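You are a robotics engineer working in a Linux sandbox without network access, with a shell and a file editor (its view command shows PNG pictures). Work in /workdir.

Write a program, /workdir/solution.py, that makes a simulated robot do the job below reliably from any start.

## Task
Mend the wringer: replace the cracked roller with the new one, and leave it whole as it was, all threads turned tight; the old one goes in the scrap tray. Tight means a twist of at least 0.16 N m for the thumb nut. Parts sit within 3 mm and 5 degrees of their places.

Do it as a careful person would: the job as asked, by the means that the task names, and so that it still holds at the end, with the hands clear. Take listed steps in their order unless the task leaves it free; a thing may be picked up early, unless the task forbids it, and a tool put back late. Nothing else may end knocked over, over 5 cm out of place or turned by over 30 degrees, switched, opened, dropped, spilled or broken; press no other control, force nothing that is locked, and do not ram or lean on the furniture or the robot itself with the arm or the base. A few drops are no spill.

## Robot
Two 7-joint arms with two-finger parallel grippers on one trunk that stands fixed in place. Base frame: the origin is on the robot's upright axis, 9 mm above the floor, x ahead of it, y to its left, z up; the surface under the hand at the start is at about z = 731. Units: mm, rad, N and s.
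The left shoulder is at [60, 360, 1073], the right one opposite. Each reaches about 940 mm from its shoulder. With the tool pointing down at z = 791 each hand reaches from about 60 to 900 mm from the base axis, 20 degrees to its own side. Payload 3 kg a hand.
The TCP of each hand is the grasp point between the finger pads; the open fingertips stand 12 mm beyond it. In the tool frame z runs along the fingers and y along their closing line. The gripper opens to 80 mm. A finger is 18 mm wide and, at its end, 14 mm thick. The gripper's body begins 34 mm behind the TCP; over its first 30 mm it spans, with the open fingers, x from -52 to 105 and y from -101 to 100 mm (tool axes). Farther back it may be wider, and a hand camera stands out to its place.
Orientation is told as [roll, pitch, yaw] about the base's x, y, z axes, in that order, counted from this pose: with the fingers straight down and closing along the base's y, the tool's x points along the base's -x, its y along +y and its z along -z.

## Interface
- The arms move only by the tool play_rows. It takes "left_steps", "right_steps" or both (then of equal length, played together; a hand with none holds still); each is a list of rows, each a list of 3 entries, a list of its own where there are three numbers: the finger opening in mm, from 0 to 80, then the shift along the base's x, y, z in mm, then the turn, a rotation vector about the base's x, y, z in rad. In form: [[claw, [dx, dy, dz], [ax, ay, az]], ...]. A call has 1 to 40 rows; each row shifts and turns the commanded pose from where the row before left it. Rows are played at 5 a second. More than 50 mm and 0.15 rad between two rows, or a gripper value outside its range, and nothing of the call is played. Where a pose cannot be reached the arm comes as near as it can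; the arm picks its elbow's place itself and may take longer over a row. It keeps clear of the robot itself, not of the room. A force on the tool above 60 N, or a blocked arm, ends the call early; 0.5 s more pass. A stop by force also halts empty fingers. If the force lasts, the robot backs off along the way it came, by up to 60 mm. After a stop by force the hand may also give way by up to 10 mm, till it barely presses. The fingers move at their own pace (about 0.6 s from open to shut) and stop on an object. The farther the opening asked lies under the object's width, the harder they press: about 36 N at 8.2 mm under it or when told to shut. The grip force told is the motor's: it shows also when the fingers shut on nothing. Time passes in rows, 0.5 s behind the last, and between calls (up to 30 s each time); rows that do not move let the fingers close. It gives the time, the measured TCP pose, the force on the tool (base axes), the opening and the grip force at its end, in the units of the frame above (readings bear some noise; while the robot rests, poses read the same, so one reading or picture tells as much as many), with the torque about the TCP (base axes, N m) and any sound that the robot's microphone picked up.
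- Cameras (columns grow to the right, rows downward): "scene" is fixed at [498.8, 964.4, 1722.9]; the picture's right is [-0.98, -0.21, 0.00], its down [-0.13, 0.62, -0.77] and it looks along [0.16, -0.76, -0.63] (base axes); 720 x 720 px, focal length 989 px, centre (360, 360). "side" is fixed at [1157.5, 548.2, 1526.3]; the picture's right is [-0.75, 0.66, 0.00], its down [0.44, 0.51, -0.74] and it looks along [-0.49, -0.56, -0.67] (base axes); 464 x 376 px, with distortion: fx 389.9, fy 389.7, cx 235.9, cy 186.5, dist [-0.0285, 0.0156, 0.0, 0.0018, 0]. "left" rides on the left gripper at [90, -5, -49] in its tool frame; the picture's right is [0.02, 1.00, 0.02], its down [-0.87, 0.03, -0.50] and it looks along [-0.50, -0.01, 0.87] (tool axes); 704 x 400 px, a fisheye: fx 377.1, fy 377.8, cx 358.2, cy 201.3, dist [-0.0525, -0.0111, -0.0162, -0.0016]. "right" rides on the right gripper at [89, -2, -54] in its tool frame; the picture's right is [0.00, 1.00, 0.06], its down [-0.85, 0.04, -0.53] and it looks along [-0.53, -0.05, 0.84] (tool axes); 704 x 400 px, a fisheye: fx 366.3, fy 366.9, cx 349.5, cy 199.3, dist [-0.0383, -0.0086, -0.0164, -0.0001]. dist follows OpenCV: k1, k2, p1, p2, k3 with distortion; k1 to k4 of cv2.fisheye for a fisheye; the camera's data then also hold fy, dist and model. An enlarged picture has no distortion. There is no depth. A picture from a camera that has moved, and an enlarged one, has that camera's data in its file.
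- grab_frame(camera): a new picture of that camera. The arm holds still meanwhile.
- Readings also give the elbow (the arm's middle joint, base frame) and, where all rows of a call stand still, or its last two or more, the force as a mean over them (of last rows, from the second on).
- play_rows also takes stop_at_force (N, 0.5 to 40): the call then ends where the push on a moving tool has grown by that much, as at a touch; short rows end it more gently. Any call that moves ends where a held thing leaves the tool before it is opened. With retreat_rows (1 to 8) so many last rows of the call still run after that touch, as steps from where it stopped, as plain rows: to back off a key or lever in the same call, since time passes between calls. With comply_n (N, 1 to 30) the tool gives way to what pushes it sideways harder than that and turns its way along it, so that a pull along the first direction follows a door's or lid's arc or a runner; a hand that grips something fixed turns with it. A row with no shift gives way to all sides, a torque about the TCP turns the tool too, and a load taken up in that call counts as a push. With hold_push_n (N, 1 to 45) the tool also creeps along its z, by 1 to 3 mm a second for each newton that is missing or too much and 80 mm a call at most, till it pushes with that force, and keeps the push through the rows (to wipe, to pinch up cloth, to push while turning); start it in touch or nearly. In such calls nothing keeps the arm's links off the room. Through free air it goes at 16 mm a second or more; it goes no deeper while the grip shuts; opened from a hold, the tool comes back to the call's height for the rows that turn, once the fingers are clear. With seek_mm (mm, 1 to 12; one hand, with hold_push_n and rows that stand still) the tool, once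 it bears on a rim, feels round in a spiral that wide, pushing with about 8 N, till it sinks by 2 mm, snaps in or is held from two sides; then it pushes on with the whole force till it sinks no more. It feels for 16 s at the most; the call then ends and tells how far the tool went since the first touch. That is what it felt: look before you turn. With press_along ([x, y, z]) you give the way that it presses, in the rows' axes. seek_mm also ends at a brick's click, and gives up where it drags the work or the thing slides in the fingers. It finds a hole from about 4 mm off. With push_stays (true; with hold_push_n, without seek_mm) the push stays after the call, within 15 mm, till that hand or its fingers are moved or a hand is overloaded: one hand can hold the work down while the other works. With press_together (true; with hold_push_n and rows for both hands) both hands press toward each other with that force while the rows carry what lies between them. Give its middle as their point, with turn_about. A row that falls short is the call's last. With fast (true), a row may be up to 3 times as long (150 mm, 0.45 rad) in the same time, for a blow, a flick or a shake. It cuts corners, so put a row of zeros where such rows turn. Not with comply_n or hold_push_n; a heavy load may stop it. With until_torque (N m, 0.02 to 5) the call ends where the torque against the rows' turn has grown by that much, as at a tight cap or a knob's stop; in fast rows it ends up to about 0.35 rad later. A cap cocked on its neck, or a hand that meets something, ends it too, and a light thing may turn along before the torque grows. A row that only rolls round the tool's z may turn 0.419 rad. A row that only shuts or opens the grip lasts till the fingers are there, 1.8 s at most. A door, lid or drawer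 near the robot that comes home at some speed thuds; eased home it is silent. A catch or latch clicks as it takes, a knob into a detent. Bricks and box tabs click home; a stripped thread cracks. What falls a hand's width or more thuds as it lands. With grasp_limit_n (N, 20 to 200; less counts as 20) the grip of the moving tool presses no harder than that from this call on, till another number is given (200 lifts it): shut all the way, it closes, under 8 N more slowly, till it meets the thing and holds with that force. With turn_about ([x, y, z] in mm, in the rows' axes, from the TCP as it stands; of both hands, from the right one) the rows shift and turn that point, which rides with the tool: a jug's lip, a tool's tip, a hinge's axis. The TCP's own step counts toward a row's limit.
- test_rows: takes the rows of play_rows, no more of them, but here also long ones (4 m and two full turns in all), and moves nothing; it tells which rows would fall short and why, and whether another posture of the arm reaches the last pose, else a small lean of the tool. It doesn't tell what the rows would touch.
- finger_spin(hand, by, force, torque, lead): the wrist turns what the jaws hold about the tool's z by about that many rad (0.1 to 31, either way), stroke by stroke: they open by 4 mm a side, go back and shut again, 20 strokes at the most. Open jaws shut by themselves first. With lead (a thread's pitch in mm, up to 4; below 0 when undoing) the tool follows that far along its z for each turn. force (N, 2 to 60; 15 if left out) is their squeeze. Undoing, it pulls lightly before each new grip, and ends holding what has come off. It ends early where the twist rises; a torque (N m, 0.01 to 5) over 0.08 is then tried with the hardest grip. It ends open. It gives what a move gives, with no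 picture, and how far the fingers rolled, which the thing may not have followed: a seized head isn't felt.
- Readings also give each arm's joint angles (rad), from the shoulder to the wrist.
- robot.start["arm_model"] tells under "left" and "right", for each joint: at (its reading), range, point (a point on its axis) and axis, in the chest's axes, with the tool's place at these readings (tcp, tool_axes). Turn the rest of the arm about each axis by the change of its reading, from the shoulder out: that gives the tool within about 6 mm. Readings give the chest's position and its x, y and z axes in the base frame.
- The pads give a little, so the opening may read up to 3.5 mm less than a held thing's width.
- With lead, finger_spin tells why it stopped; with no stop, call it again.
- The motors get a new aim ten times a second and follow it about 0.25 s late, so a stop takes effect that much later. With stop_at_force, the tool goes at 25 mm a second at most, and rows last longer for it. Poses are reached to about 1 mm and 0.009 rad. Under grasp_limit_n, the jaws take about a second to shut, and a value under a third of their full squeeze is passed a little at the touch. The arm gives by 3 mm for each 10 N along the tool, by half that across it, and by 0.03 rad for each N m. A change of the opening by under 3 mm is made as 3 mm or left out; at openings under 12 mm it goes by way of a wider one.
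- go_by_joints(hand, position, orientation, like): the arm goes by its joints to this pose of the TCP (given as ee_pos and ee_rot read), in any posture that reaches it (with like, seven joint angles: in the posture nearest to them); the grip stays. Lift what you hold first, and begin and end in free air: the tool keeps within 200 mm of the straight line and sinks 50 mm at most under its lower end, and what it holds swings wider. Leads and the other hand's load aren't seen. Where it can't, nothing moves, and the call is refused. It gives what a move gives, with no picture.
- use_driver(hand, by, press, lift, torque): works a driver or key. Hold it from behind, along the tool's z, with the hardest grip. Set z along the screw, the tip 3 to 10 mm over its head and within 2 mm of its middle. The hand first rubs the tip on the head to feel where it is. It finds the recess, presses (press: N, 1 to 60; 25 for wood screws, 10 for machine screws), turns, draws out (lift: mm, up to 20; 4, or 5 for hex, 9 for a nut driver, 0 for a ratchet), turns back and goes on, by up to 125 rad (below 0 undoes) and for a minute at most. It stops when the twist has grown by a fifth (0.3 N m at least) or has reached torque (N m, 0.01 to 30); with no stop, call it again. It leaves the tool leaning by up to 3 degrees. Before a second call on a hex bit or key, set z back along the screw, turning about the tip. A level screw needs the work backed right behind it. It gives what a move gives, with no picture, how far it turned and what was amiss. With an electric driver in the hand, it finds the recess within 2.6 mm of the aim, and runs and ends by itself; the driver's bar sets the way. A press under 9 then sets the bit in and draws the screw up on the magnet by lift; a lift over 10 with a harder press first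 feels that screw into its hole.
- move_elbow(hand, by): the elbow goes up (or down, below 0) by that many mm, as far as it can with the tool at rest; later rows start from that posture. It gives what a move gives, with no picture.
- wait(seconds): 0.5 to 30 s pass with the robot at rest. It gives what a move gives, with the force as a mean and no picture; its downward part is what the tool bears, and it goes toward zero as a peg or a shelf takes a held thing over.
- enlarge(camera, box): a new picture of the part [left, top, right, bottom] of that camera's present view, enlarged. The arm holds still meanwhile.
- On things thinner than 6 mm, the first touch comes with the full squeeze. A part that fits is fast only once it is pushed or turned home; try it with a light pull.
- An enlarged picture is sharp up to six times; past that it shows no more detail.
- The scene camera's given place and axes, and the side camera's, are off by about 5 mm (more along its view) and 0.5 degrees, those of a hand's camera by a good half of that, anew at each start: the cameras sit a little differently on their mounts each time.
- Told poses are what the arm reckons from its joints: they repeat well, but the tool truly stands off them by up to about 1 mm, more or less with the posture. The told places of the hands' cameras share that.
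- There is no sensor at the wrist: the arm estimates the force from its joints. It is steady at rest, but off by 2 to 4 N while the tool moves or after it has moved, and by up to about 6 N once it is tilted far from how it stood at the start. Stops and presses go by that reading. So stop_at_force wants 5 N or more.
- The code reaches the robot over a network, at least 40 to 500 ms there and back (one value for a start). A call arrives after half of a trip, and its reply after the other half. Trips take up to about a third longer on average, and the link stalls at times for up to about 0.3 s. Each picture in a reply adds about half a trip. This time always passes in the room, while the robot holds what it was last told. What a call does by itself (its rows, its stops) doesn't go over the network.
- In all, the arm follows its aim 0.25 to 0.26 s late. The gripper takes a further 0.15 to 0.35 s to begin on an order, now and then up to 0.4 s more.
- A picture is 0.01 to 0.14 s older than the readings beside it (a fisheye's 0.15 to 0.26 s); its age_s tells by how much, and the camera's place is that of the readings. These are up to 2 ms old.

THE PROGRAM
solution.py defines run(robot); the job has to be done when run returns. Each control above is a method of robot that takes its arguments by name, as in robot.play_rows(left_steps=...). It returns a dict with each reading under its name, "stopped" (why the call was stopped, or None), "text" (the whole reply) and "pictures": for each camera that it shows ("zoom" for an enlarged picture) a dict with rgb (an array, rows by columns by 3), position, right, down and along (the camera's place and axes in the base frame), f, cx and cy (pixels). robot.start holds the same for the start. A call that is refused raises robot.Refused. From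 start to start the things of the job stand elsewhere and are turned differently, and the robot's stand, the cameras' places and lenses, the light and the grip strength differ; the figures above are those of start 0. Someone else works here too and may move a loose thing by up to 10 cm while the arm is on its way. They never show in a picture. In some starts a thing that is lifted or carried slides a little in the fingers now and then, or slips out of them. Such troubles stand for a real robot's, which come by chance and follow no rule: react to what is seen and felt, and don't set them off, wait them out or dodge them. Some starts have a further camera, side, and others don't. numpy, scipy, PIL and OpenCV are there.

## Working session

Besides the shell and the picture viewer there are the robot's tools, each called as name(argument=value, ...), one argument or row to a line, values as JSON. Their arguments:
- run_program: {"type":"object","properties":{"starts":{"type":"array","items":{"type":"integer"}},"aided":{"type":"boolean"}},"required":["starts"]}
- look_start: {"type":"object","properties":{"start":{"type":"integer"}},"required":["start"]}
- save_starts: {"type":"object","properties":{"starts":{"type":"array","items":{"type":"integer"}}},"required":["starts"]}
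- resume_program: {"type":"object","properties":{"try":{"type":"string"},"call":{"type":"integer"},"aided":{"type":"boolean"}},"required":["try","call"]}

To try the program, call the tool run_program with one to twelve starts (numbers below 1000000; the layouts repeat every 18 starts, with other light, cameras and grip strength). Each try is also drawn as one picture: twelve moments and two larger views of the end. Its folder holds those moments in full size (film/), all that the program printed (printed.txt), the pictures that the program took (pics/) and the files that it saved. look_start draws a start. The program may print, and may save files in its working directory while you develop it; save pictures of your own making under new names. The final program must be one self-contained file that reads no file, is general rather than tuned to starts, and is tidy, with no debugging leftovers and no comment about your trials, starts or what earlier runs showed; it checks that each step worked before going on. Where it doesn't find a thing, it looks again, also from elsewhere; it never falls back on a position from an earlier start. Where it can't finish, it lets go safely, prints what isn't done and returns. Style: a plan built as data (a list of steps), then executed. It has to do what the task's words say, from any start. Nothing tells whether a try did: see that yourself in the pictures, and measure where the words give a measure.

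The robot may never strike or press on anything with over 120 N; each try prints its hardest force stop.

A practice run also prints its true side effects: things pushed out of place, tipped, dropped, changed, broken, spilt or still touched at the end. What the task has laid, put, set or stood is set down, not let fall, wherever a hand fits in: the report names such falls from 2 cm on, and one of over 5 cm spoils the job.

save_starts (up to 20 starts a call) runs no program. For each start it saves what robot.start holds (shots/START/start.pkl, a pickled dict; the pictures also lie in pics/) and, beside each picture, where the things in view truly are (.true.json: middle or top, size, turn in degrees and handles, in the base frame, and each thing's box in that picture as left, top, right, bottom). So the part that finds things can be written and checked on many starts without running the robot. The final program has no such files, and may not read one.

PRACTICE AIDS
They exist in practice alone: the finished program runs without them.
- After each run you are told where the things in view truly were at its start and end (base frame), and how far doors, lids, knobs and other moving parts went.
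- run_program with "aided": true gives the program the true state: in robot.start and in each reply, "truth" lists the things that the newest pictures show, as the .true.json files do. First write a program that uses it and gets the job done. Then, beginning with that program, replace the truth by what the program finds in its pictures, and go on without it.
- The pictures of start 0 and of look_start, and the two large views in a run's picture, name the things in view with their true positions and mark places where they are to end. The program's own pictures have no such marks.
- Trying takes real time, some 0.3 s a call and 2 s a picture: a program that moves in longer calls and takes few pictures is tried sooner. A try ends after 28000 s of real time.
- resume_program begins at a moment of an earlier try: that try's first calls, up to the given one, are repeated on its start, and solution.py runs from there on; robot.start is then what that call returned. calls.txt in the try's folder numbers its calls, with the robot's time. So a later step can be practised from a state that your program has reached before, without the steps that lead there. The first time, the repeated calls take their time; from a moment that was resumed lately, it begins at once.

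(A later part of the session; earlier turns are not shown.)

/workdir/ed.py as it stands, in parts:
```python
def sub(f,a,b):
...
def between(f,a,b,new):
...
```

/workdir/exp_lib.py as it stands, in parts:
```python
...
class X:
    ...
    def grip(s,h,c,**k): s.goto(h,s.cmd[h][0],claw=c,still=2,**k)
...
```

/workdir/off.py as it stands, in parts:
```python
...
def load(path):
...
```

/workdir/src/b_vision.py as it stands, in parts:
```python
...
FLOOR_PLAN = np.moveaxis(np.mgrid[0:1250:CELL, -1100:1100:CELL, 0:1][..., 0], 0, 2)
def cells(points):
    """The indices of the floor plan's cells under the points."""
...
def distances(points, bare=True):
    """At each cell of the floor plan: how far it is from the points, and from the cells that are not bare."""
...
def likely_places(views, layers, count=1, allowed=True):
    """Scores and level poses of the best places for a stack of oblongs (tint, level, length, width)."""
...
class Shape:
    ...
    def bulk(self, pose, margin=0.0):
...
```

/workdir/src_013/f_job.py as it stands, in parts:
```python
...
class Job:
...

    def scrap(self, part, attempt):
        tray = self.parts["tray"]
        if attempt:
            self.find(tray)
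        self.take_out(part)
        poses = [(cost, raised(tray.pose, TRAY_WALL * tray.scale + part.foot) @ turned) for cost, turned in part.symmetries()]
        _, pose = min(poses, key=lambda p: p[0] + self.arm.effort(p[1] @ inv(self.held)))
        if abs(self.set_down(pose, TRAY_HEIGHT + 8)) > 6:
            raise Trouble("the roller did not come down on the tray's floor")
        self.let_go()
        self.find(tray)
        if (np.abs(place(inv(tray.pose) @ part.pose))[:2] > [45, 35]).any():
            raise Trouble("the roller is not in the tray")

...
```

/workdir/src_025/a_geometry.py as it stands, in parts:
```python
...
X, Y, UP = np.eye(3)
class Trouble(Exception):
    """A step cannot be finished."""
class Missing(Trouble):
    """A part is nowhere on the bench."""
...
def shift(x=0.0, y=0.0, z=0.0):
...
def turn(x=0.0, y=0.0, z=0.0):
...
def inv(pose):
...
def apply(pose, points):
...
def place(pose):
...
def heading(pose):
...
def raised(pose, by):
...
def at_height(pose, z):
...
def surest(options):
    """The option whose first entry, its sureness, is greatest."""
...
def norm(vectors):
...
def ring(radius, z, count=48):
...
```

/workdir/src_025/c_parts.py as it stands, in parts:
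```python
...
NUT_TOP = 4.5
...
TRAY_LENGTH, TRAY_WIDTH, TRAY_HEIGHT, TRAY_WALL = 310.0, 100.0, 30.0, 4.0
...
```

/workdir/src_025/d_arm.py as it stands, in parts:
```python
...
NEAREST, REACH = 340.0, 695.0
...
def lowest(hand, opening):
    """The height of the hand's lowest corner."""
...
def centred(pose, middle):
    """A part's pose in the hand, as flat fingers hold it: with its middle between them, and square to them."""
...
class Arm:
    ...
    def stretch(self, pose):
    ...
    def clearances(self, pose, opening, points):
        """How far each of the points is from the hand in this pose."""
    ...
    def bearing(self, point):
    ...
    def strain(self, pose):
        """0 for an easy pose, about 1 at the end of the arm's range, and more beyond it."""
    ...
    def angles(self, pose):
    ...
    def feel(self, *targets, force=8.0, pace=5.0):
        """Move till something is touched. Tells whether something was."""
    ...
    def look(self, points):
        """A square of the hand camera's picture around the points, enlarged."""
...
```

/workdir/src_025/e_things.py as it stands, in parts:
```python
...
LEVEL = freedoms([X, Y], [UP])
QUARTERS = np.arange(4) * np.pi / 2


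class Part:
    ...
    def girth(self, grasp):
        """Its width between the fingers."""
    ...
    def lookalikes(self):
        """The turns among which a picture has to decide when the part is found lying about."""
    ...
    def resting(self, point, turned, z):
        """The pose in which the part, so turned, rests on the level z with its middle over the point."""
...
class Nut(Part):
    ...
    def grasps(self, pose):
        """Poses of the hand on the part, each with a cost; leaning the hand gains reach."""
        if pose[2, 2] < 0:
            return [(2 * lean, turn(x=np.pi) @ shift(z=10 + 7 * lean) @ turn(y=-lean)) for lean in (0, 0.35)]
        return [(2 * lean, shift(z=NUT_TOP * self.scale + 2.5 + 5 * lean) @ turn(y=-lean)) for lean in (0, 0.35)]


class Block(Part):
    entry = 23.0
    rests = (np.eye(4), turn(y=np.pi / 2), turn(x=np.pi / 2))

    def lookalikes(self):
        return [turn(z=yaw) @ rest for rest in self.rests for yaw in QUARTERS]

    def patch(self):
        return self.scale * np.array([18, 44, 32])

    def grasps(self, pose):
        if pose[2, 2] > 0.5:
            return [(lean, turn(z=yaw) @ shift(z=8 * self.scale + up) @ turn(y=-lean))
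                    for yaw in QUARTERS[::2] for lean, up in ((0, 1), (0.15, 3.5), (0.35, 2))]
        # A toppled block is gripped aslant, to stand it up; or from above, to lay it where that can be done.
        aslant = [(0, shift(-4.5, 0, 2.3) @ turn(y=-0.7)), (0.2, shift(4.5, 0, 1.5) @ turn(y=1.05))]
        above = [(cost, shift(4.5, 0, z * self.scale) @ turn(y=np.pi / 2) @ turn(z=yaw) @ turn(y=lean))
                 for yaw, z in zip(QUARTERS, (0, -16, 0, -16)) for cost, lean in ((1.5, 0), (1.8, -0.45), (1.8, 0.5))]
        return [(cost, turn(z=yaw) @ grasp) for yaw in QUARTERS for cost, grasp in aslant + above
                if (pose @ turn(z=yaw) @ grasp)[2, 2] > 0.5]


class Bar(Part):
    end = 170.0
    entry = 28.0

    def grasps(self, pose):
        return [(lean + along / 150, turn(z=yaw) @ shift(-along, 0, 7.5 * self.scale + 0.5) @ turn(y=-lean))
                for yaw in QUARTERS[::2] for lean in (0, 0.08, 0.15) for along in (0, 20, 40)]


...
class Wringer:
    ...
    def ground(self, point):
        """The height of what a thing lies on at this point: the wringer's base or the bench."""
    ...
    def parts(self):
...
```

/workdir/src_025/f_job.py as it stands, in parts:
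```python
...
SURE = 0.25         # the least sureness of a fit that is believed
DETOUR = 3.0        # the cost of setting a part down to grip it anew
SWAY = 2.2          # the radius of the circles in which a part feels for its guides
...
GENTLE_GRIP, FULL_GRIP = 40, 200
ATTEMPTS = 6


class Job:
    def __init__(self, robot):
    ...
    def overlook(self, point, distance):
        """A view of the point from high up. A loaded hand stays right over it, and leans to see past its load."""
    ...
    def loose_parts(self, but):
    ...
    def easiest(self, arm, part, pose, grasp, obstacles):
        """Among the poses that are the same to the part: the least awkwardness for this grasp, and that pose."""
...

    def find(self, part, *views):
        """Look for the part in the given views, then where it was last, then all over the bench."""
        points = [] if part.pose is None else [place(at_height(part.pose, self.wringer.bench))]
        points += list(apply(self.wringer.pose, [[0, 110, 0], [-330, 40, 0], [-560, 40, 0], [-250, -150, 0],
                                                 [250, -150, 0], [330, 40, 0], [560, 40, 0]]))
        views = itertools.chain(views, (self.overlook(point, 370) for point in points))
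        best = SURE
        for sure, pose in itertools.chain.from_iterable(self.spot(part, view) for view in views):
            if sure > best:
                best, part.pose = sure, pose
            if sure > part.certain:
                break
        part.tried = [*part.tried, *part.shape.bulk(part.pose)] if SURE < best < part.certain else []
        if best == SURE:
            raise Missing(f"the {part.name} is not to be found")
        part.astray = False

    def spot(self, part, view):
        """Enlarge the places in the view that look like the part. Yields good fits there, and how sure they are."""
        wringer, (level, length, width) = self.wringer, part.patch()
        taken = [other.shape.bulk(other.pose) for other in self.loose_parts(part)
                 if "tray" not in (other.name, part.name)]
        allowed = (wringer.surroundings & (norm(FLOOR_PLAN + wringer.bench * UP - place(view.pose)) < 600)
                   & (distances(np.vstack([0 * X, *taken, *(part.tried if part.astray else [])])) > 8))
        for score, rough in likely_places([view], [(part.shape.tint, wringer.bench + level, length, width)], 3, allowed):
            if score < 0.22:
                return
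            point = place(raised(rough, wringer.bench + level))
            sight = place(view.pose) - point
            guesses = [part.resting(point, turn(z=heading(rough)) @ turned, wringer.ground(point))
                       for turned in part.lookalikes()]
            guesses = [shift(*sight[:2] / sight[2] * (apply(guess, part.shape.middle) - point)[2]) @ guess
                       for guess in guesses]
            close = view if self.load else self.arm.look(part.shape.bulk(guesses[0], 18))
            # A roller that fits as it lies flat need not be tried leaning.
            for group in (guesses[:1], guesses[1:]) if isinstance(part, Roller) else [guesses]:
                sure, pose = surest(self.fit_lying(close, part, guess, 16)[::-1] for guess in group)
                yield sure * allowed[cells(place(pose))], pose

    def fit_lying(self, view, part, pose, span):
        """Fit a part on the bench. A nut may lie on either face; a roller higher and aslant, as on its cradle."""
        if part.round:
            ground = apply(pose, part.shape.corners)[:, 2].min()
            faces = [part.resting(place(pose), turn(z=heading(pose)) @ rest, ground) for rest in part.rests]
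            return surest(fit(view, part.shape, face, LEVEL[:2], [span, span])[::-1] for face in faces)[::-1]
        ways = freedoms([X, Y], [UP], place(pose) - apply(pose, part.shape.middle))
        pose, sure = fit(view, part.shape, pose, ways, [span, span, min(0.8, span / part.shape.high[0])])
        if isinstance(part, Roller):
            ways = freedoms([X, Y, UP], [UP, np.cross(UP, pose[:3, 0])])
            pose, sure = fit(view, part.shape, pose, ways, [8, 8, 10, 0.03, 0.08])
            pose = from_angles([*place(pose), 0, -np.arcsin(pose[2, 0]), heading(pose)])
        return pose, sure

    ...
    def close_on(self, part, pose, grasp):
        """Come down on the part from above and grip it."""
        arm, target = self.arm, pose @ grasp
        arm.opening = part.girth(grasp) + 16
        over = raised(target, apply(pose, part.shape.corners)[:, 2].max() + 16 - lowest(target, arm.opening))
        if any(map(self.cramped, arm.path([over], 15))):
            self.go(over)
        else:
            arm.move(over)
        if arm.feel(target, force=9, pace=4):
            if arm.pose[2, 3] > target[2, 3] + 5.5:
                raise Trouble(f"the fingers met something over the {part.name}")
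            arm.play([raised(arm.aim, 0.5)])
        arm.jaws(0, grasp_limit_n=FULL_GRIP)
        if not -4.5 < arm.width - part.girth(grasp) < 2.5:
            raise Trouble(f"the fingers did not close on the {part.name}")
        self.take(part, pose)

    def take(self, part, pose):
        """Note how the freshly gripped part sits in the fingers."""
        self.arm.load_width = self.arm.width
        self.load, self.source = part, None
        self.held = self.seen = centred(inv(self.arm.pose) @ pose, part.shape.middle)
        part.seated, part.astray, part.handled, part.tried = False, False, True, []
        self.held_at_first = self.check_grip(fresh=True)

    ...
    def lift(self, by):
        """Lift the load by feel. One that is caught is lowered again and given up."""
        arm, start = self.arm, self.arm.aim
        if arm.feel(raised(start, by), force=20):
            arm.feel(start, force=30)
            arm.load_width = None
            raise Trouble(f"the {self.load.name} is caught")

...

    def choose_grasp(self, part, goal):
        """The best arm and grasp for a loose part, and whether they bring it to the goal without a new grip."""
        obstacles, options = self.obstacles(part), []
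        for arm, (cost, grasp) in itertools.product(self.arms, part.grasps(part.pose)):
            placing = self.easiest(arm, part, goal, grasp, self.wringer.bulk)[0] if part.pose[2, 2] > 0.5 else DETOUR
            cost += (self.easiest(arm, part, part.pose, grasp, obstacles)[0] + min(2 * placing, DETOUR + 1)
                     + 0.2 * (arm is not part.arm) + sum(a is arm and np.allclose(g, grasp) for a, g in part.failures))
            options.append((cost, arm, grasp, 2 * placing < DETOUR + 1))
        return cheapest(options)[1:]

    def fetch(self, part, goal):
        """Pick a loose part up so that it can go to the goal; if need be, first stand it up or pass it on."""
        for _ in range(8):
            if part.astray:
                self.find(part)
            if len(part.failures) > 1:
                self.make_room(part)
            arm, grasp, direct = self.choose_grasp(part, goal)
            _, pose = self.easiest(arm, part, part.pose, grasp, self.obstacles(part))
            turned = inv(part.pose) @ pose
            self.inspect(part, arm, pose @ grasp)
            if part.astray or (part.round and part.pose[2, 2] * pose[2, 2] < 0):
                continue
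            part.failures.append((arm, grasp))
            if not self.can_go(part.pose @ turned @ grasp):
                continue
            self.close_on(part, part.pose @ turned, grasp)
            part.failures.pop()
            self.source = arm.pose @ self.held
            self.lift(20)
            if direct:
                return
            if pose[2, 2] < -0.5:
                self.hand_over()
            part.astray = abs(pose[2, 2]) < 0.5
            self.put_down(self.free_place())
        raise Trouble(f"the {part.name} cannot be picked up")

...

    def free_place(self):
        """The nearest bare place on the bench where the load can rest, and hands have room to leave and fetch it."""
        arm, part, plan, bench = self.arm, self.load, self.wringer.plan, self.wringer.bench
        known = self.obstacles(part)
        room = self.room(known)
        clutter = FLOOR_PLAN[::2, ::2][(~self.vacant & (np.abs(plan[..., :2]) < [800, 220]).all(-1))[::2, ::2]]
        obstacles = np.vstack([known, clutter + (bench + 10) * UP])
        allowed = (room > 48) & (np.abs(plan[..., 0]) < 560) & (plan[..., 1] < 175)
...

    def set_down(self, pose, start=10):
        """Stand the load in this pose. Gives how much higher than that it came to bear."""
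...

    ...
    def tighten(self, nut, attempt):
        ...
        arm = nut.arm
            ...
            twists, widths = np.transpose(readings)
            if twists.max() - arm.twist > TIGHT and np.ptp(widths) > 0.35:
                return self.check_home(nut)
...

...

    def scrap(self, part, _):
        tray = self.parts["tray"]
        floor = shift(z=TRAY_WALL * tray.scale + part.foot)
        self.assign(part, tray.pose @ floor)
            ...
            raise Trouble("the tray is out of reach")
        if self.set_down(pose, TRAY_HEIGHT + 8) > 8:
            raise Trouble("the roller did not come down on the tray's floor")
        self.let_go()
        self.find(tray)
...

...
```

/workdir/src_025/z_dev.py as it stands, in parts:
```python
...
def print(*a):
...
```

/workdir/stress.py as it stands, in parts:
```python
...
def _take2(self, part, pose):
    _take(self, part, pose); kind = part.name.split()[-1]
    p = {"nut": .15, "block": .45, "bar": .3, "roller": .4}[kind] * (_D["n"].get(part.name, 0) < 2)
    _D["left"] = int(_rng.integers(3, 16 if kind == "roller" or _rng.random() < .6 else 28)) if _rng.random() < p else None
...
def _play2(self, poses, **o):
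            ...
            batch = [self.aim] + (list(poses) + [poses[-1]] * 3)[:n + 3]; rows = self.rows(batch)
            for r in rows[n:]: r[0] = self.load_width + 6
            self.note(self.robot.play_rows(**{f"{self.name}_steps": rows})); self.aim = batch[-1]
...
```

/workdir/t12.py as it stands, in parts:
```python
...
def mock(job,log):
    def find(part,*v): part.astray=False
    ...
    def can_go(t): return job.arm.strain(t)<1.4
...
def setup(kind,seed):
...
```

```bash
cd /workdir && python - <<'EOF'
from ed import *
between('f_job.py','    def free_place(self):','    def set_down(','''    def free_places(self, arm, part, held, yaw):
        """Bare places where the arm can leave the part, so held, and where it can be fetched again.

        Near places come first, and roomy ones that the part's own arm reaches before all others.
        """
        plan, bench, known = self.wringer.plan, self.wringer.bench, self.obstacles(part)
        room = self.room(known)
        clutter = FLOOR_PLAN[::2, ::2][(~self.vacant & (np.abs(plan[..., :2]) < [800, 220]).all(-1))[::2, ::2]]
        obstacles = np.vstack([known, clutter + (bench + 10) * UP])
        rest = max(part.rests, key=lambda r: min(lowest(part.resting(UP, r, 0) @ inv(held), 50), -2))
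        spins = np.arange(-4, 4) * np.pi / (16 if part.end else 4)
        spine = np.linspace(-1, 1, 13)[:, None] * X * part.shape.high[0]
        for takers, margin in (([part.arm], 48), ([part.arm], 34), (self.arms, 34)):
            allowed = (room > margin) & (np.abs(plan[..., 0]) < 560) & (plan[..., 1] < 175)
            for other in self.loose_parts(part):
                if other.name in ("tray", "new roller"):
                    allowed &= norm((FLOOR_PLAN - place(other.pose))[..., :2]) > 2.6 * margin
            allowed[::2] = allowed[:, ::2] = False
            points = FLOOR_PLAN[allowed]
            costs = norm((points - place(part.seat))[:, :2]) - 2 * np.minimum(room[allowed], 70)
            for index in np.argsort((costs[:, None] + 40 * np.abs(spins)).ravel()):
                point, spin = points[index // len(spins)], spins[index % len(spins)]
                facing = turn(z=spin + (arm.bearing(point) if part.round else yaw) - heading(rest @ inv(held)))
                pose = part.resting(point, facing @ rest, bench)
                hand = pose @ inv(held)
                if (room[cells(apply(pose, spine))].min() > margin - 14 and arm.strain(hand) == 0
                        and arm.clearances(hand, 50, obstacles).min() > 2
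                        and arm.clearances(hand, 50, known).min() > 10
                        and any(self.can_fetch(taker, part, pose, known) for taker in takers
                                if taker.stretch(shift(*place(hand))) < REACH - 20)):
                    yield pose

    def can_fetch(self, arm, part, pose, obstacles):
        return any(cost < 1 and self.easiest(arm, part, pose, grasp, obstacles)[0] < 0.8
                   for cost, grasp in part.grasps(pose))

    def free_place(self):
        """The best place on the bench for the load."""
        for pose in self.free_places(self.arm, self.load, self.held, heading(self.arm.pose)):
            if self.can_go(pose @ inv(self.held)):
                return pose
        raise Trouble(f"there is no room on the bench for the {self.load.name}")

''')
between('f_job.py','    def choose_grasp(','    def fetch(','''    def choose_grasp(self, part, goal):
        """The best arm and grasp for a loose part, and whether they bring it to the goal without a new grip."""
        obstacles, options = self.obstacles(part), []
        for arm, (cost, grasp) in itertools.product(self.arms, part.grasps(part.pose)):
            fitting = part.pose[2, 2] > 0.5 and cost < MAKESHIFT
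            placing = self.easiest(arm, part, goal, grasp, self.wringer.bulk)[0] if fitting else DETOUR
            picking, pose = self.easiest(arm, part, part.pose, grasp, obstacles)
            cost += (picking + 2 * min(placing, DETOUR) + 0.2 * (arm is not part.arm)
                     + sum(a is arm and np.allclose(g, grasp) for a, g in part.failures))
            options.append((cost, arm, grasp, placing < DETOUR, heading(pose @ grasp)))
        options.sort(key=lambda option: option[0])
        for _, arm, grasp, direct, yaw in itertools.takewhile(lambda option: option[0] < options[0][0] + 2, options):
            if direct or next(self.free_places(arm, part, inv(grasp), yaw), None) is not None:
                return arm, grasp, direct
        return options[0][1:4]

''')
sub('f_job.py','DETOUR = 3.0        # the cost of setting a part down to grip it anew','DETOUR = 2.0        # the awkwardness at the goal from which on a part is set down and gripped anew')
sub('e_things.py','QUARTERS = np.arange(4) * np.pi / 2\n','QUARTERS = np.arange(4) * np.pi / 2\nMAKESHIFT = 2.0     # the cost from which on a grasp serves only to lay a part elsewhere\n')
EOF
for k in block nut; do python t12.py $k 120 30; done
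```

```text
block ok 98 of 120 picks [(2, 28), (3, 67), (4, 1), (5, 1), (9, 1)] hits in ok 2 max time 69
1 025_start115/remove_right_block [-91.  86.  14.] r!  l!  r(o) r!  l!  r! 
6 025_start115/remove_right_block [-95.  99.  14.] r!  l!  r(o) r!  r!  l! 
7 025_start117/install_right_block [-257.   37.   14.] r!  r!  r!  r!  r! 
10 025_start124/install_right_block [-237.   41.   13.] r!  r!  r!  r!  r! 
15 025_start118/install_right_block [-225.   43.   13.] r!  r!  r!  r!  r! 
25 017_start105/install_left_block [204. -57.  13.] [the left block cannot ] [the left block cannot ] [the left block cannot ] [the left block
26 025_start114/install_right_block [-214.  -55.   13.] [the right block cannot] [the right block cannot] [the right block cannot] [the right bloc
29 017_start102/install_right_block [-256.  -12.   13.] [the right block cannot] [the right block cannot] [the right block cannot] [the right bloc
34 017_start101/remove_left_block [141. -98.  13.] [the left block cannot ] [the left block cannot ] [the left block cannot ] [the left block
35 017_start109/remove_left_block [119. -92.  14.] [the left block cannot ] [the left block cannot ] [the left block cannot ] [the left block
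49 017_start110/remove_left_block [112.  76.  13.] l!  r!  l(o) l!  r!  l! 
53 017_start101/install_right_block [-200.  -44.   13.] [the right block cannot] [the right block cannot] [the right block cannot] [the right bloc
54 017_start106/remove_right_block [-101.  127.   13.] r!  r!  r(o) r!  l!  r! 
60 017_start109/remove_left_block [62. 89. 14.] l!  r!  r(o) l!  r!  l! 
62 025_start117/remove_right_block [-217.   66.   14.] r!  r!  r!  r!  r! 
69 025_start116/remove_left_block [117.  92.  14.] l!  l!  l(o) l!  l!  r! 
72 025_start121/install_right_block [218. -36.  13.] l l l l l [the right block cannot] l l l l [the right block cannot] l l l l [the right blo
91 017_start108/install_left_block [84. 89. 13.] r!  l!  l(o) r!  l!  r! 
95 025_start115/remove_right_block [-120.  -84.   14.] [the right block cannot] [the right block cannot] [the right block cannot] [the right bloc
100 025_start121/install_right_block [-10.  92.  13.] l l l l l l l l [the right block cannot] l l l l l l l l [the right block cannot] l l l l 
105 025_start117/remove_right_block [-110.  -88.   14.] [the right block cannot] [the right block cannot] [the right block cannot] [the right bloc
109 025_start121/remove_right_block [-73.  82.  13.] l l l l l l l l [the right block cannot] l l l l l l l l [the right block cannot] l l l l 
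nut ok 98 of 120 picks [(1, 49), (3, 48), (6, 1)] hits in ok 1 max time 15
1 025_start115/remove_right_nut [-210.   -4.    6.] r!  r!  r!  r!  r! 
6 025_start115/remove_right_nut [-211.  -16.    6.] [the right nut cannot b] [the right nut cannot b] [the right nut cannot b] [the right nut 
9 025_start122/remove_right_nut [-204.  -41.    6.] [the right nut cannot b] [the right nut cannot b] [the right nut cannot b] [the right nut 
14 025_start121/remove_left_nut [217. -24.   6.] l H [there is no room on th] l H [there is no room on th] l H [there is no room on th] l H
17 025_start121/run_down_left_nut [195. 106.   6.] l H [there is no room on th] l H [there is no room on th] l H [there is no room on th] l H
20 017_start108/run_down_right_nut [-199.   -7.    6.] r!  r!  r!  r!  r! 
26 025_start114/run_down_right_nut [-139.   72.    6.] r!  l!  r!  l!  r! 
34 017_start101/remove_left_nut [171. -98.   6.] [the left nut cannot be] [the left nut cannot be] [the left nut cannot be] [the left nut c
35 017_start109/remove_left_nut [150. -92.   6.] [the left nut cannot be] [the left nut cannot be] [the left nut cannot be] [the left nut c
55 025_start121/run_down_right_nut [-95. -76.   6.] l H [there is no room on th] l H [there is no room on th] l H [there is no room on th] l H
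59 025_start121/run_down_left_nut [195.  81.   6.] l H [there is no room on th] l H [there is no room on th] l H [there is no room on th] l H
61 017_start110/remove_right_nut [-189.   54.    6.] r!  r!  r!  r!  r! 
66 025_start123/run_down_right_nut [-122.   75.    6.] r!  r!  r!  r!  r! 
72 025_start121/run_down_right_nut [-56.  98.   6.] l H [there is no room on th] l H [there is no room on th] l H [there is no room on th] l H
92 025_start117/remove_right_nut [-213.   67.    6.] r!  r!  r!  r!  r! 
93 025_start124/run_down_right_nut [-225.  -52.    6.] [the right nut cannot b] [the right nut cannot b] [the right nut cannot b] [the right nut 
95 025_start115/remove_right_nut [-152.  -84.    6.] [the right nut cannot b] [the right nut cannot b] [the right nut cannot b] [the right nut 
100 025_start121/run_down_right_nut [-207.   27.    6.] l!  l!  l!  l!  l! 
105 025_start117/remove_right_nut [-141.  -88.    6.] [the right nut cannot b] [the right nut cannot b] [the right nut cannot b] [the right nut 
109 025_start121/remove_right_nut [-107.   71.    6.] l H [there is no room on th] l H [there is no room on th] l H [there is no room on th] l H
118 025_start123/remove_right_nut [-234.   -4.    6.] r!  r!  r!  r!  r! 
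119 025_start124/remove_right_nut [-205.   21.    6.] r!  r!  r!  r!  r! 
```

```bash
cd /workdir && cat > t13.py <<'EOF'
from t12 import *
job,part,goal,f,step=setup(sys.argv[1],int(sys.argv[2])); log=[]; mock(job,log); Wi=inv(job.wringer.pose)
print({n:apply(Wi@p.pose,p.shape.middle).round() for n,p in job.parts.items() if not p.seated},'yaw %.2f'%heading(Wi@part.pose@turn(y=-np.pi/2)))
cg=job.choose_grasp; fp=job.free_place
def c(p,g):
    r=cg(p,g); print('grasp',p.name,r[0].name,[c for c,x in p.grasps(p.pose) if np.allclose(x,r[1])],r[0].angles(p.pose@r[1])[3:],r[2],'%.1f'%job.easiest(r[0],p,p.pose,r[1],job.obstacles(p))[0],'%.1f'%job.easiest(r[0],p,g,r[1],job.wringer.bulk)[0]); return r
def g():
    r=fp(); print('   place',place(Wi@r).round(),'up %.0f'%r[2,2]); return r
job.choose_grasp=c; job.free_place=g
try: job.fetch(part,goal)
except Trouble as e: print(e)
EOF
python t13.py block 100; python t13.py block 54;  python t13.py block 60
```

```text
{'bar': array([ 41., 151.,   7.]), 'tray': array([-274.,  138.,   14.]), 'old roller': array([-268.,  137.,   22.]), 'left nut': array([238.,  60.,   6.]), 'right nut': array([-57., 129.,   6.]), 'right block': array([-10.,  92.,  13.])} yaw 1.75
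grasp right block left [1.5] [ 0.   -0.    0.89] False 0.4 12.9
   place [284.   7.  13.] up 0
grasp right block left [0.2] [ 0.   -0.52  0.89] False 0.3 19.0
   place [230. -12.  37.] up 1
grasp right block left [0] [ 0.    0.   -0.68] False 0.3 2.9
   place [230. -12.  37.] up 1
grasp right block left [0] [ 0.    0.   -0.68] False 0.3 2.9
   place [230. -12.  37.] up 1
grasp right block left [0] [ 0.    0.   -0.68] False 0.3 2.9
   place [230. -12.  37.] up 1
grasp right block left [0] [ 0.    0.   -0.68] False 0.3 2.9
   place [230. -12.  37.] up 1
grasp right block left [0] [ 0.    0.   -0.68] False 0.3 2.9
   place [230. -12.  37.] up 1
grasp right block left [0] [ 0.    0.   -0.68] False 0.3 2.9
   place [230. -12.  37.] up 1
the right block cannot be picked up
{'bar': array([178., 173.,   7.]), 'tray': array([-273.,  142.,   14.]), 'new roller': array([367.,  20.,  20.]), 'left nut': array([123., 120.,   6.]), 'right nut': array([-58., 118.,   6.]), 'right block': array([-101.,  127.,   13.])} yaw 1.43
grasp right block right [0] [0.   0.87 3.1 ] False 4.8 13.4
hit
{'bar': array([-428.,   -3.,    7.]), 'tray': array([-272.,  145.,   15.]), 'new roller': array([190., 129.,  20.]), 'left nut': array([272., -17.,   6.]), 'left block': array([62., 89., 14.]), 'right nut': array([-49., 130.,   6.]), 'right block': array([ 31., 131.,  24.])} yaw -1.24
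grasp left block left [1.8] [-0.   -0.45  0.32] False 18.2 353.3
hit
```

```bash
cd /workdir && python - <<'EOF'
from ed import *
sub('f_job.py','''        for takers, margin in (([part.arm], 48), ([part.arm], 34), (self.arms, 34)):
''','''        grasps = [grasp for cost, grasp in part.grasps(rest) if cost < 1]
        fitting = [(part.arm, grasp) for grasp in grasps
                   if rest[2, 2] < 0.5 or self.easiest(part.arm, part, part.seat, grasp, self.wringer.bulk)[0] < DETOUR]
        for takers, margin in ((fitting, 48), (fitting, 34), (list(itertools.product(self.arms, grasps)), 34)):
''')
between('f_job.py','''                        and any(self.can_fetch(taker''','    def free_place(self):','''                        and any(self.easiest(taker, part, pose, grasp, known)[0] < 0.8 for taker, grasp in takers
                                if taker.stretch(shift(*place(hand))) < REACH - 20)):
                    yield pose

''')
between('e_things.py','''        """Poses of the hand on the part, each with a cost; leaning''','class Block','''        """Poses of the hand on the part, each with a cost; leaning the hand gains reach or room."""
        leans = [(0, 0), (0.7, 0.35), (MAKESHIFT, 0.55), (MAKESHIFT, -0.5), (MAKESHIFT + 0.3, -0.85)]
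        top = turn(x=np.pi) @ shift(z=10) if pose[2, 2] < 0 else shift(z=NUT_TOP * self.scale + 2.5)
        rise = 7 if pose[2, 2] < 0 else 5
        return [(cost, top @ shift(z=rise * min(abs(lean), 0.4)) @ turn(y=-lean)) for cost, lean in leans]


''')
between('e_things.py','''        if pose[2, 2] > 0.5:
            return [(lean, turn''','class Bar','''        if pose[2, 2] > 0.5:
            return [(cost + lean, turn(z=yaw) @ shift(z=8 * self.scale + up) @ turn(y=-lean))
                    for cost, yaw in zip(2 * [0, MAKESHIFT], QUARTERS) for lean, up in ((0, 1), (0.15, 3.5), (0.35, 2))]
        # A toppled block is gripped aslant, to stand it up; or from above, even askew, to lay it where that can be done.
        aslant = [(0, shift(-4.5, 0, 2.3) @ turn(y=-0.7)), (0.2, shift(4.5, 0, 1.5) @ turn(y=1.05))]
        above = [(MAKESHIFT + abs(lean) + 3 * abs(skew),
                  shift(4.5, 0, -12 if skew and not z else z) @ turn(y=np.pi / 2) @ turn(z=yaw + skew) @ turn(y=lean))
                 for yaw, z in zip(QUARTERS, 2 * [0, -16 * self.scale])
                 for lean in (0, -0.45, 0.5, 0.85) for skew in (0, -0.3, 0.3)]
        return [(cost, turn(z=yaw) @ grasp) for yaw in QUARTERS for cost, grasp in aslant + above
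                if (pose @ turn(z=yaw) @ grasp)[2, 2] > 0.5]


''')
EOF
for k in block nut; do python t12.py $k 120 30; done
```

```text
block ok 106 of 120 picks [(2, 30), (3, 75), (4, 1)] hits in ok 1 max time 75
1 025_start115/remove_right_block [-91.  86.  14.] r!  l!  r(o) r!  l!  r! 
6 025_start115/remove_right_block [-95.  99.  14.] r!  l!  r(o) r!  r!  l! 
7 025_start117/install_right_block [-257.   37.   14.] r!  r!  r!  r!  r! 
10 025_start124/install_right_block [-237.   41.   13.] r!  r!  r!  r!  r! 
15 025_start118/install_right_block [-225.   43.   13.] r!  r!  r!  r!  r! 
25 017_start105/install_left_block [204. -57.  13.] [the left block cannot ] [the left block cannot ] [the left block cannot ] [the left block
26 025_start114/install_right_block [-214.  -55.   13.] [the right block cannot] r!  r!  r!  r! 
29 017_start102/install_right_block [-256.  -12.   13.] [the right block cannot] [the right block cannot] r!  r!  r! 
34 017_start101/remove_left_block [141. -98.  13.] [the left block cannot ] [the left block cannot ] [the left block cannot ] [the left block
35 017_start109/remove_left_block [119. -92.  14.] [the left block cannot ] [the left block cannot ] [the left block cannot ] [the left block
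53 017_start101/install_right_block [-200.  -44.   13.] [the right block cannot] [the right block cannot] [the right block cannot] [the right bloc
62 025_start117/remove_right_block [-217.   66.   14.] r!  r!  r!  r!  r! 
95 025_start115/remove_right_block [-120.  -84.   14.] [the right block cannot] [the right block cannot] [the right block cannot] [the right bloc
105 025_start117/remove_right_block [-110.  -88.   14.] [the right block cannot] [the right block cannot] [the right block cannot] [the right bloc
nut ok 98 of 120 picks [(1, 49), (3, 48), (6, 1)] hits in ok 1 max time 15
1 025_start115/remove_right_nut [-210.   -4.    6.] r!  r!  r!  r!  r! 
6 025_start115/remove_right_nut [-211.  -16.    6.] [the right nut cannot b] [the right nut cannot b] [the right nut cannot b] [the right nut 
9 025_start122/remove_right_nut [-204.  -41.    6.] [the right nut cannot b] [the right nut cannot b] [the right nut cannot b] [the right nut 
14 025_start121/remove_left_nut [217. -24.   6.] l H [there is no room on th] l H [there is no room on th] l H [there is no room on th] l H
17 025_start121/run_down_left_nut [195. 106.   6.] l H [there is no room on th] l H [there is no room on th] l H [there is no room on th] l H
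20 017_start108/run_down_right_nut [-199.   -7.    6.] r!  r!  r!  r!  r! 
26 025_start114/run_down_right_nut [-139.   72.    6.] r!  l!  r!  l!  r! 
34 017_start101/remove_left_nut [171. -98.   6.] [the left nut cannot be] [the left nut cannot be] [the left nut cannot be] [the left nut c
35 017_start109/remove_left_nut [150. -92.   6.] [the left nut cannot be] [the left nut cannot be] [the left nut cannot be] [the left nut c
55 025_start121/run_down_right_nut [-95. -76.   6.] l H [there is no room on th] l H [there is no room on th] l H [there is no room on th] l H
59 025_start121/run_down_left_nut [195.  81.   6.] l H [there is no room on th] l H [there is no room on th] l H [there is no room on th] l H
61 017_start110/remove_right_nut [-189.   54.    6.] r!  r!  r!  r!  r! 
66 025_start123/run_down_right_nut [-122.   75.    6.] r!  r!  r!  r!  r! 
72 025_start121/run_down_right_nut [-56.  98.   6.] l H [there is no room on th] l H [there is no room on th] l H [there is no room on th] l H
92 025_start117/remove_right_nut [-213.   67.    6.] r!  r!  r!  r!  r! 
93 025_start124/run_down_right_nut [-225.  -52.    6.] [the right nut cannot b] [the right nut cannot b] [the right nut cannot b] [the right nut 
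95 025_start115/remove_right_nut [-152.  -84.    6.] [the right nut cannot b] [the right nut cannot b] [the right nut cannot b] [the right nut 
100 025_start121/run_down_right_nut [-207.   27.    6.] l!  l!  l!  l!  l! 
105 025_start117/remove_right_nut [-141.  -88.    6.] [the right nut cannot b] [the right nut cannot b] [the right nut cannot b] [the right nut 
109 025_start121/remove_right_nut [-107.   71.    6.] l H [there is no room on th] l H [there is no room on th] l H [there is no room on th] l H
118 025_start123/remove_right_nut [-234.   -4.    6.] r!  r!  r!  r!  r! 
119 025_start124/remove_right_nut [-205.   21.    6.] r!  r!  r!  r!  r! 
```

```bash
cd /workdir && python - <<'EOF'
from ed import *
between('e_things.py','''        """Poses of the hand on the part, each with a cost; leaning''','class Block','''        """Poses of the hand on the part, each with a cost; leaning the hand gains reach."""
        if pose[2, 2] < 0:
            return [(2 * lean, turn(x=np.pi) @ shift(z=10 + 7 * lean) @ turn(y=-lean)) for lean in (0, 0.35)]
        return [(2 * lean, shift(z=NUT_TOP * self.scale + 2.5 + 5 * lean) @ turn(y=-lean)) for lean in (0, 0.35)]


''')
between('e_things.py','''        # A toppled block is gripped aslant''','        return [(cost, turn(z=yaw) @ grasp) for','''        # A toppled block is gripped aslant, to stand it up; or from above, to lay it where that can be done.
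        aslant = [(0, shift(-4.5, 0, 2.3) @ turn(y=-0.7)), (0.2, shift(4.5, 0, 1.5) @ turn(y=1.05))]
        above = [(MAKESHIFT + abs(lean), shift(4.5, 0, z * self.scale) @ turn(y=np.pi / 2) @ turn(z=yaw) @ turn(y=lean))
                 for yaw, z in zip(QUARTERS, (0, -16, 0, -16)) for lean in (0, -0.45, 0.5, 0.85)]
''')
EOF
python t12.py block 120 30 | cut -c1-90
```

```text
block ok 101 of 120 picks [(2, 30), (3, 68), (4, 1), (5, 1), (8, 1)] hits in ok 3 max time
1 025_start115/remove_right_block [-91.  86.  14.] r!  l!  r(o) r!  l!  r! 
6 025_start115/remove_right_block [-95.  99.  14.] r!  l!  r(o) r!  r!  l! 
7 025_start117/install_right_block [-257.   37.   14.] r!  r!  r!  r!  r! 
10 025_start124/install_right_block [-237.   41.   13.] r!  r!  r!  r!  r! 
15 025_start118/install_right_block [-225.   43.   13.] r!  r!  r!  r!  r! 
25 017_start105/install_left_block [204. -57.  13.] [the left block cannot ] [the left blo
26 025_start114/install_right_block [-214.  -55.   13.] [the right block cannot] [the righ
29 017_start102/install_right_block [-256.  -12.   13.] [the right block cannot] [the righ
34 017_start101/remove_left_block [141. -98.  13.] [the left block cannot ] [the left bloc
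35 017_start109/remove_left_block [119. -92.  14.] [the left block cannot ] [the left bloc
49 017_start110/remove_left_block [112.  76.  13.] l!  r!  l(o) l!  r!  l! 
53 017_start101/install_right_block [-200.  -44.   13.] [the right block cannot] [the righ
54 017_start106/remove_right_block [-101.  127.   13.] r!  r!  r(o) r!  l!  r! 
60 017_start109/remove_left_block [62. 89. 14.] l!  r!  r(o) l!  r!  l! 
62 025_start117/remove_right_block [-217.   66.   14.] r!  r!  r!  r!  r! 
69 025_start116/remove_left_block [117.  92.  14.] l!  l!  l(o) l!  l!  r! 
91 017_start108/install_left_block [84. 89. 13.] r!  l!  l(o) r!  l!  r! 
95 025_start115/remove_right_block [-120.  -84.   14.] [the right block cannot] [the right
105 025_start117/remove_right_block [-110.  -88.   14.] [the right block cannot] [the righ
```

```bash
cd /workdir && python - <<'EOF'
from ed import *
between('e_things.py','''        # A toppled block is gripped aslant''','        return [(cost, turn(z=yaw) @ grasp) for','''        # A toppled block is gripped aslant, to stand it up; or from above, even askew, to lay it where there is room.
        aslant = [(0, shift(-4.5, 0, 2.3) @ turn(y=-0.7)), (0.2, shift(4.5, 0, 1.5) @ turn(y=1.05))]
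        above = [(MAKESHIFT + abs(lean) + 3 * abs(skew),
                  shift(4.5, 0, z * self.scale) @ turn(y=np.pi / 2) @ turn(z=yaw + skew) @ turn(y=lean))
                 for yaw, z in zip(QUARTERS, (0, -16, 0, -16)) for lean in (0, -0.45, 0.5) for skew in (0, -0.3, 0.3)]
''')
sub('f_job.py','''        if not -4.5 < arm.width - part.girth(grasp) < 2.5:
''','''        square = inv(centred(inv(grasp), part.shape.middle))
        if not part.girth(square) - 4.5 < arm.width < part.girth(grasp) + 2.5:
''')
sub('f_job.py','self.arm.load_width = self.arm.width\n','self.arm.load_width = min(self.arm.width, part.width)\n')
sub('f_job.py','np.ptp(widths) > 0.35:','np.ptp(widths) > (0.2 if attempt else 0.35):')
between('f_job.py','    def find(self, part, *views):','    def fit_lying(','''    def find(self, part, *views):
        """Look for the part in the given views, then where it was last, then, with an empty hand, all over the bench."""
        points = [] if part.pose is None else [place(at_height(part.pose, self.wringer.bench))]
        points += list(apply(part.pose, ring(80, 0, 4)) if self.load else apply(self.wringer.pose, LOOKOUTS))
        views = itertools.chain(views, (self.overlook(point, 370) for point in points))
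        best = SURE
        for sure, pose in itertools.chain.from_iterable(self.spot(part, view) for view in views):
            if sure > best:
                best, part.pose = sure, pose
            if sure > part.certain:
                break
        part.tried = [*part.tried, *part.shape.bulk(part.pose)] if SURE < best < part.certain else []
        part.astray = best == SURE
        if part.astray:
            raise Missing(f"the {part.name} is not to be found")

    def spot(self, part, view):
        """Enlarge the places in the view that look like the part. Yields good fits there, and how sure they are."""
        if part.pose is not None and not part.astray:
            yield self.fit_lying(view, part, part.pose, 16)[::-1]
        wringer, (level, length, width) = self.wringer, part.patch()
        taken = [other.shape.bulk(other.pose) for other in self.loose_parts(part)
                 if "tray" not in (other.name, part.name)]
        allowed = (wringer.surroundings & (norm(FLOOR_PLAN + wringer.bench * UP - place(view.pose)) < 600)
                   & (distances(np.vstack([0 * X, *taken, *(part.tried if part.astray else [])])) > 8))
        patch = part.shape.tint, wringer.bench + level, length, width
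        for score, rough in likely_places([view], [patch], 3, allowed):
            if score < 0.22:
                return
            point = place(raised(rough, wringer.bench + level))
            sight = place(view.pose) - point
            guesses = [part.resting(point, turn(z=heading(rough)) @ turned, wringer.ground(point))
                       for turned in part.lookalikes()]
            guesses = [shift(*sight[:2] / sight[2] * (apply(guess, part.shape.middle) - point)[2]) @ guess
                       for guess in guesses]
            close = view if self.load else self.arm.look(part.shape.bulk(guesses[0], 18))
            # A roller that fits as it lies flat need not be tried leaning.
            for group in (guesses[:1], guesses[1:]) if isinstance(part, Roller) else [guesses]:
                sure, pose = surest(self.fit_lying(close, part, guess, 16)[::-1] for guess in group)
                yield sure * allowed[cells(place(pose))], pose

''')
sub('f_job.py','ATTEMPTS = 6\n','''ATTEMPTS = 6
# The points of the bench, in the wringer's axes, over which a hand looks for a part.
LOOKOUTS = [[0, 110, 0], [-330, 40, 0], [-560, 40, 0], [-250, -150, 0], [250, -150, 0], [330, 40, 0], [560, 40, 0]]
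''')
between('f_job.py','    def scrap(self, part, _):','        floor = shift(z=TRAY_WALL','''    def scrap(self, part, attempt):
        tray = self.parts["tray"]
        if attempt and not self.load:
            self.find(tray)
''')
sub('f_job.py','''        if self.set_down(pose, TRAY_HEIGHT + 8) > 8:
            raise''','''        if self.set_down(pose, TRAY_HEIGHT + 8) > 8:
            tray.astray = True
            raise''')
s=open('stress.py').read().replace('r[0] = self.load_width + 6','r[0] = self.width + 6'); open('stress.py','w').write(s)
EOF
python t12.py block 120 30 | cut -c1-90; grep -n "old roller is caught" -B8 -A14 runs/025_start123/dev.txt | sed -E 's/ J \[[^]]*\]//' | cut -c1-220
```

```text
block ok 104 of 120 picks [(2, 30), (3, 73), (4, 1)] hits in ok 1 max time 82
1 025_start115/remove_right_block [-91.  86.  14.] r!  l!  r(o) r!  l!  r! 
6 025_start115/remove_right_block [-95.  99.  14.] r!  l!  r(o) r!  r!  l! 
7 025_start117/install_right_block [-257.   37.   14.] r!  r!  r!  r!  r! 
10 025_start124/install_right_block [-237.   41.   13.] r!  r!  r!  r!  r! 
15 025_start118/install_right_block [-225.   43.   13.] r!  r!  r!  r!  r! 
25 017_start105/install_left_block [204. -57.  13.] [the left block cannot ] [the left blo
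26 025_start114/install_right_block [-214.  -55.   13.] [the right block cannot] r!  r!  r
29 017_start102/install_right_block [-256.  -12.   13.] [the right block cannot] [the righ
34 017_start101/remove_left_block [141. -98.  13.] [the left block cannot ] [the left bloc
35 017_start109/remove_left_block [119. -92.  14.] [the left block cannot ] [the left bloc
53 017_start101/install_right_block [-200.  -44.   13.] [the right block cannot] [the righ
60 017_start109/remove_left_block [62. 89. 14.] l!  r!  r(o) l!  r!  l! 
62 025_start117/remove_right_block [-217.   66.   14.] r!  r!  r!  r!  r! 
95 025_start115/remove_right_block [-120.  -84.   14.] [the right block cannot] [the right
98 025_start123/remove_right_block [-101.  108.   13.] r!  r!  r(o) r!  r!  r! 
105 025_start117/remove_right_block [-110.  -88.   14.] [the right block cannot] [the righ
222-STEP scrap old roller call 232 t 442.9
223- c233 t446.9 r 14 move [769.6, -129.4, 912.8] [-0.002, 0.079, 1.497] F [-2.2, 1.2, 4.4] Tz -0.04 w 69.8 0.0
224- c234 t448.2 r 1 move [769.8, -129.0, 907.5] [-0.002, 0.079, 1.497] F [-1.6, 0.9, 4.5] Tz -0.01 w 53.7 0.0
225- c235 t451.3 r 12 feel [769.5, -128.8, 863.0] [0.0, 0.079, 1.497] F [-1.2, 2.5, 4.3] Tz -0.05 w 53.7 0.0
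226- c236 t453.2 r 2 jaws [769.4, -128.9, 862.9] [-0.002, 0.079, 1.497] F [-0.9, 2.6, 4.0] Tz -0.02 w 37.2 37.8
227-FIT 24 check_grip old roller q=0.90 d=[-0.    0.01  0.01] [ 0.    0.   -0.05] at [ 769.37 -129.29  859.53]  0.5s
228- c238 t455.5 r 10 feel [769.3, -129.1, 869.4] [0.0, 0.079, 1.496] F [-1.0, 1.2, -6.5] Tz -0.04 w 36.9 37.5 stopped in row 6 (right hand): the force on the tool changed by as much as was asked; the commanded pose now 
229- c240 t457.7 r 2 feel [770.1, -129.2, 865.6] [0.0, 0.079, 1.497] F [-0.8, 1.8, -7.1] Tz -0.04 w 36.9 36.7
230:PRINT scrap old roller: the old roller is caught
231- c241 t459.1 r 2 jaws [770.6, -129.3, 866.3] [-0.002, 0.077, 1.491] F [-0.1, 2.2, 2.0] Tz 0.03 w 50.9 0.0
232- c242 t461.4 r 9 feel [770.7, -129.6, 905.5] [-0.002, 0.077, 1.491] F [-1.0, 1.0, 0.6] Tz 0.02 w 50.9 0.1
233- c243 t464.0 r 7 move [770.2, -129.0, 947.4] [-0.002, 0.079, 1.491] F [0.2, 1.7, 2.8] Tz 0.01 w 69.9 0.0
234- c245 t465.9 r 1 move [770.1, -129.1, 944.0] [-0.002, 0.079, 1.491] F [-0.1, 2.5, 2.0] Tz 0.02 w 69.9 0.1
235-FIT 25 fit_lying old roller q=0.88 d=[0.   0.   0.06] [0.   0.02 0.  ] at [ 770.04 -129.34  859.59]  0.2s
236-FIT 26 fit_lying old roller q=0.29 d=[  0.     0.   -23.46] [0.   0.03 0.  ] at [ 770.04 -129.34  859.58]  0.3s
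237- c248 t469.7 r 7 move [769.9, -128.8, 913.1] [-0.002, 0.079, 1.491] F [-0.2, 1.1, 3.6] Tz 0.16 w 69.9 0.2
238- c249 t471.0 r 1 move [769.5, -129.2, 907.8] [-0.002, 0.079, 1.499] F [-1.0, 1.1, 3.8] Tz 0.02 w 53.9 0.0
239- c250 t474.0 r 12 feel [769.8, -129.5, 863.0] [-0.002, 0.079, 1.499] F [-1.1, 1.9, 3.2] Tz 0.07 w 53.9 0.0
240- c251 t476.0 r 2 jaws [769.9, -129.5, 863.1] [-0.002, 0.079, 1.499] F [-0.9, 1.9, 3.3] Tz 0.03 w 36.8 38.1
241-FIT 27 check_grip old roller q=0.94 d=[-0.   -0.03 -0.36] [ 0.   -0.   -0.28] at [ 769.95 -129.34  859.23]  0.5s
242- c253 t479.2 r 10 feel [770.7, -129.1, 910.1] [0.0, 0.079, 1.494] F [-1.2, 1.3, -10.0] Tz -0.05 w 36.8 38.0
243- c254 t483.1 r 10 move [616.2, -396.5, 1009.4] [-0.716, -0.002, 1.494] F [0.1, 1.2, -7.8] Tz 0.11 w 36.6 37.6
244-FIT 28 fit_lying tray q=0.79 d=[-17.92  -1.52   0.  ] [0.   0.   1.22] at [ 617.57 -397.81  749.75]  0.4s
```

```bash
cd /workdir && python - <<'EOF'
from ed import *
sub('f_job.py','''        if arm.feel(raised(start, by), force=20):
            arm.feel(start, force=30)''','''        if arm.feel(raised(start, by), force=30):
            arm.feel(start, force=40)''')
s=open('stress.py').read().replace('"nut": .15, "block": .45, "bar": .3, "roller": .4','"nut": .08, "block": .35, "bar": .2, "roller": .3').replace('.get(part.name, 0) < 2','.get(part.name, 0) < 1'); open('stress.py','w').write(s)
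EOF
python build.py dev none stress.py
```

```text
1782 lines
```

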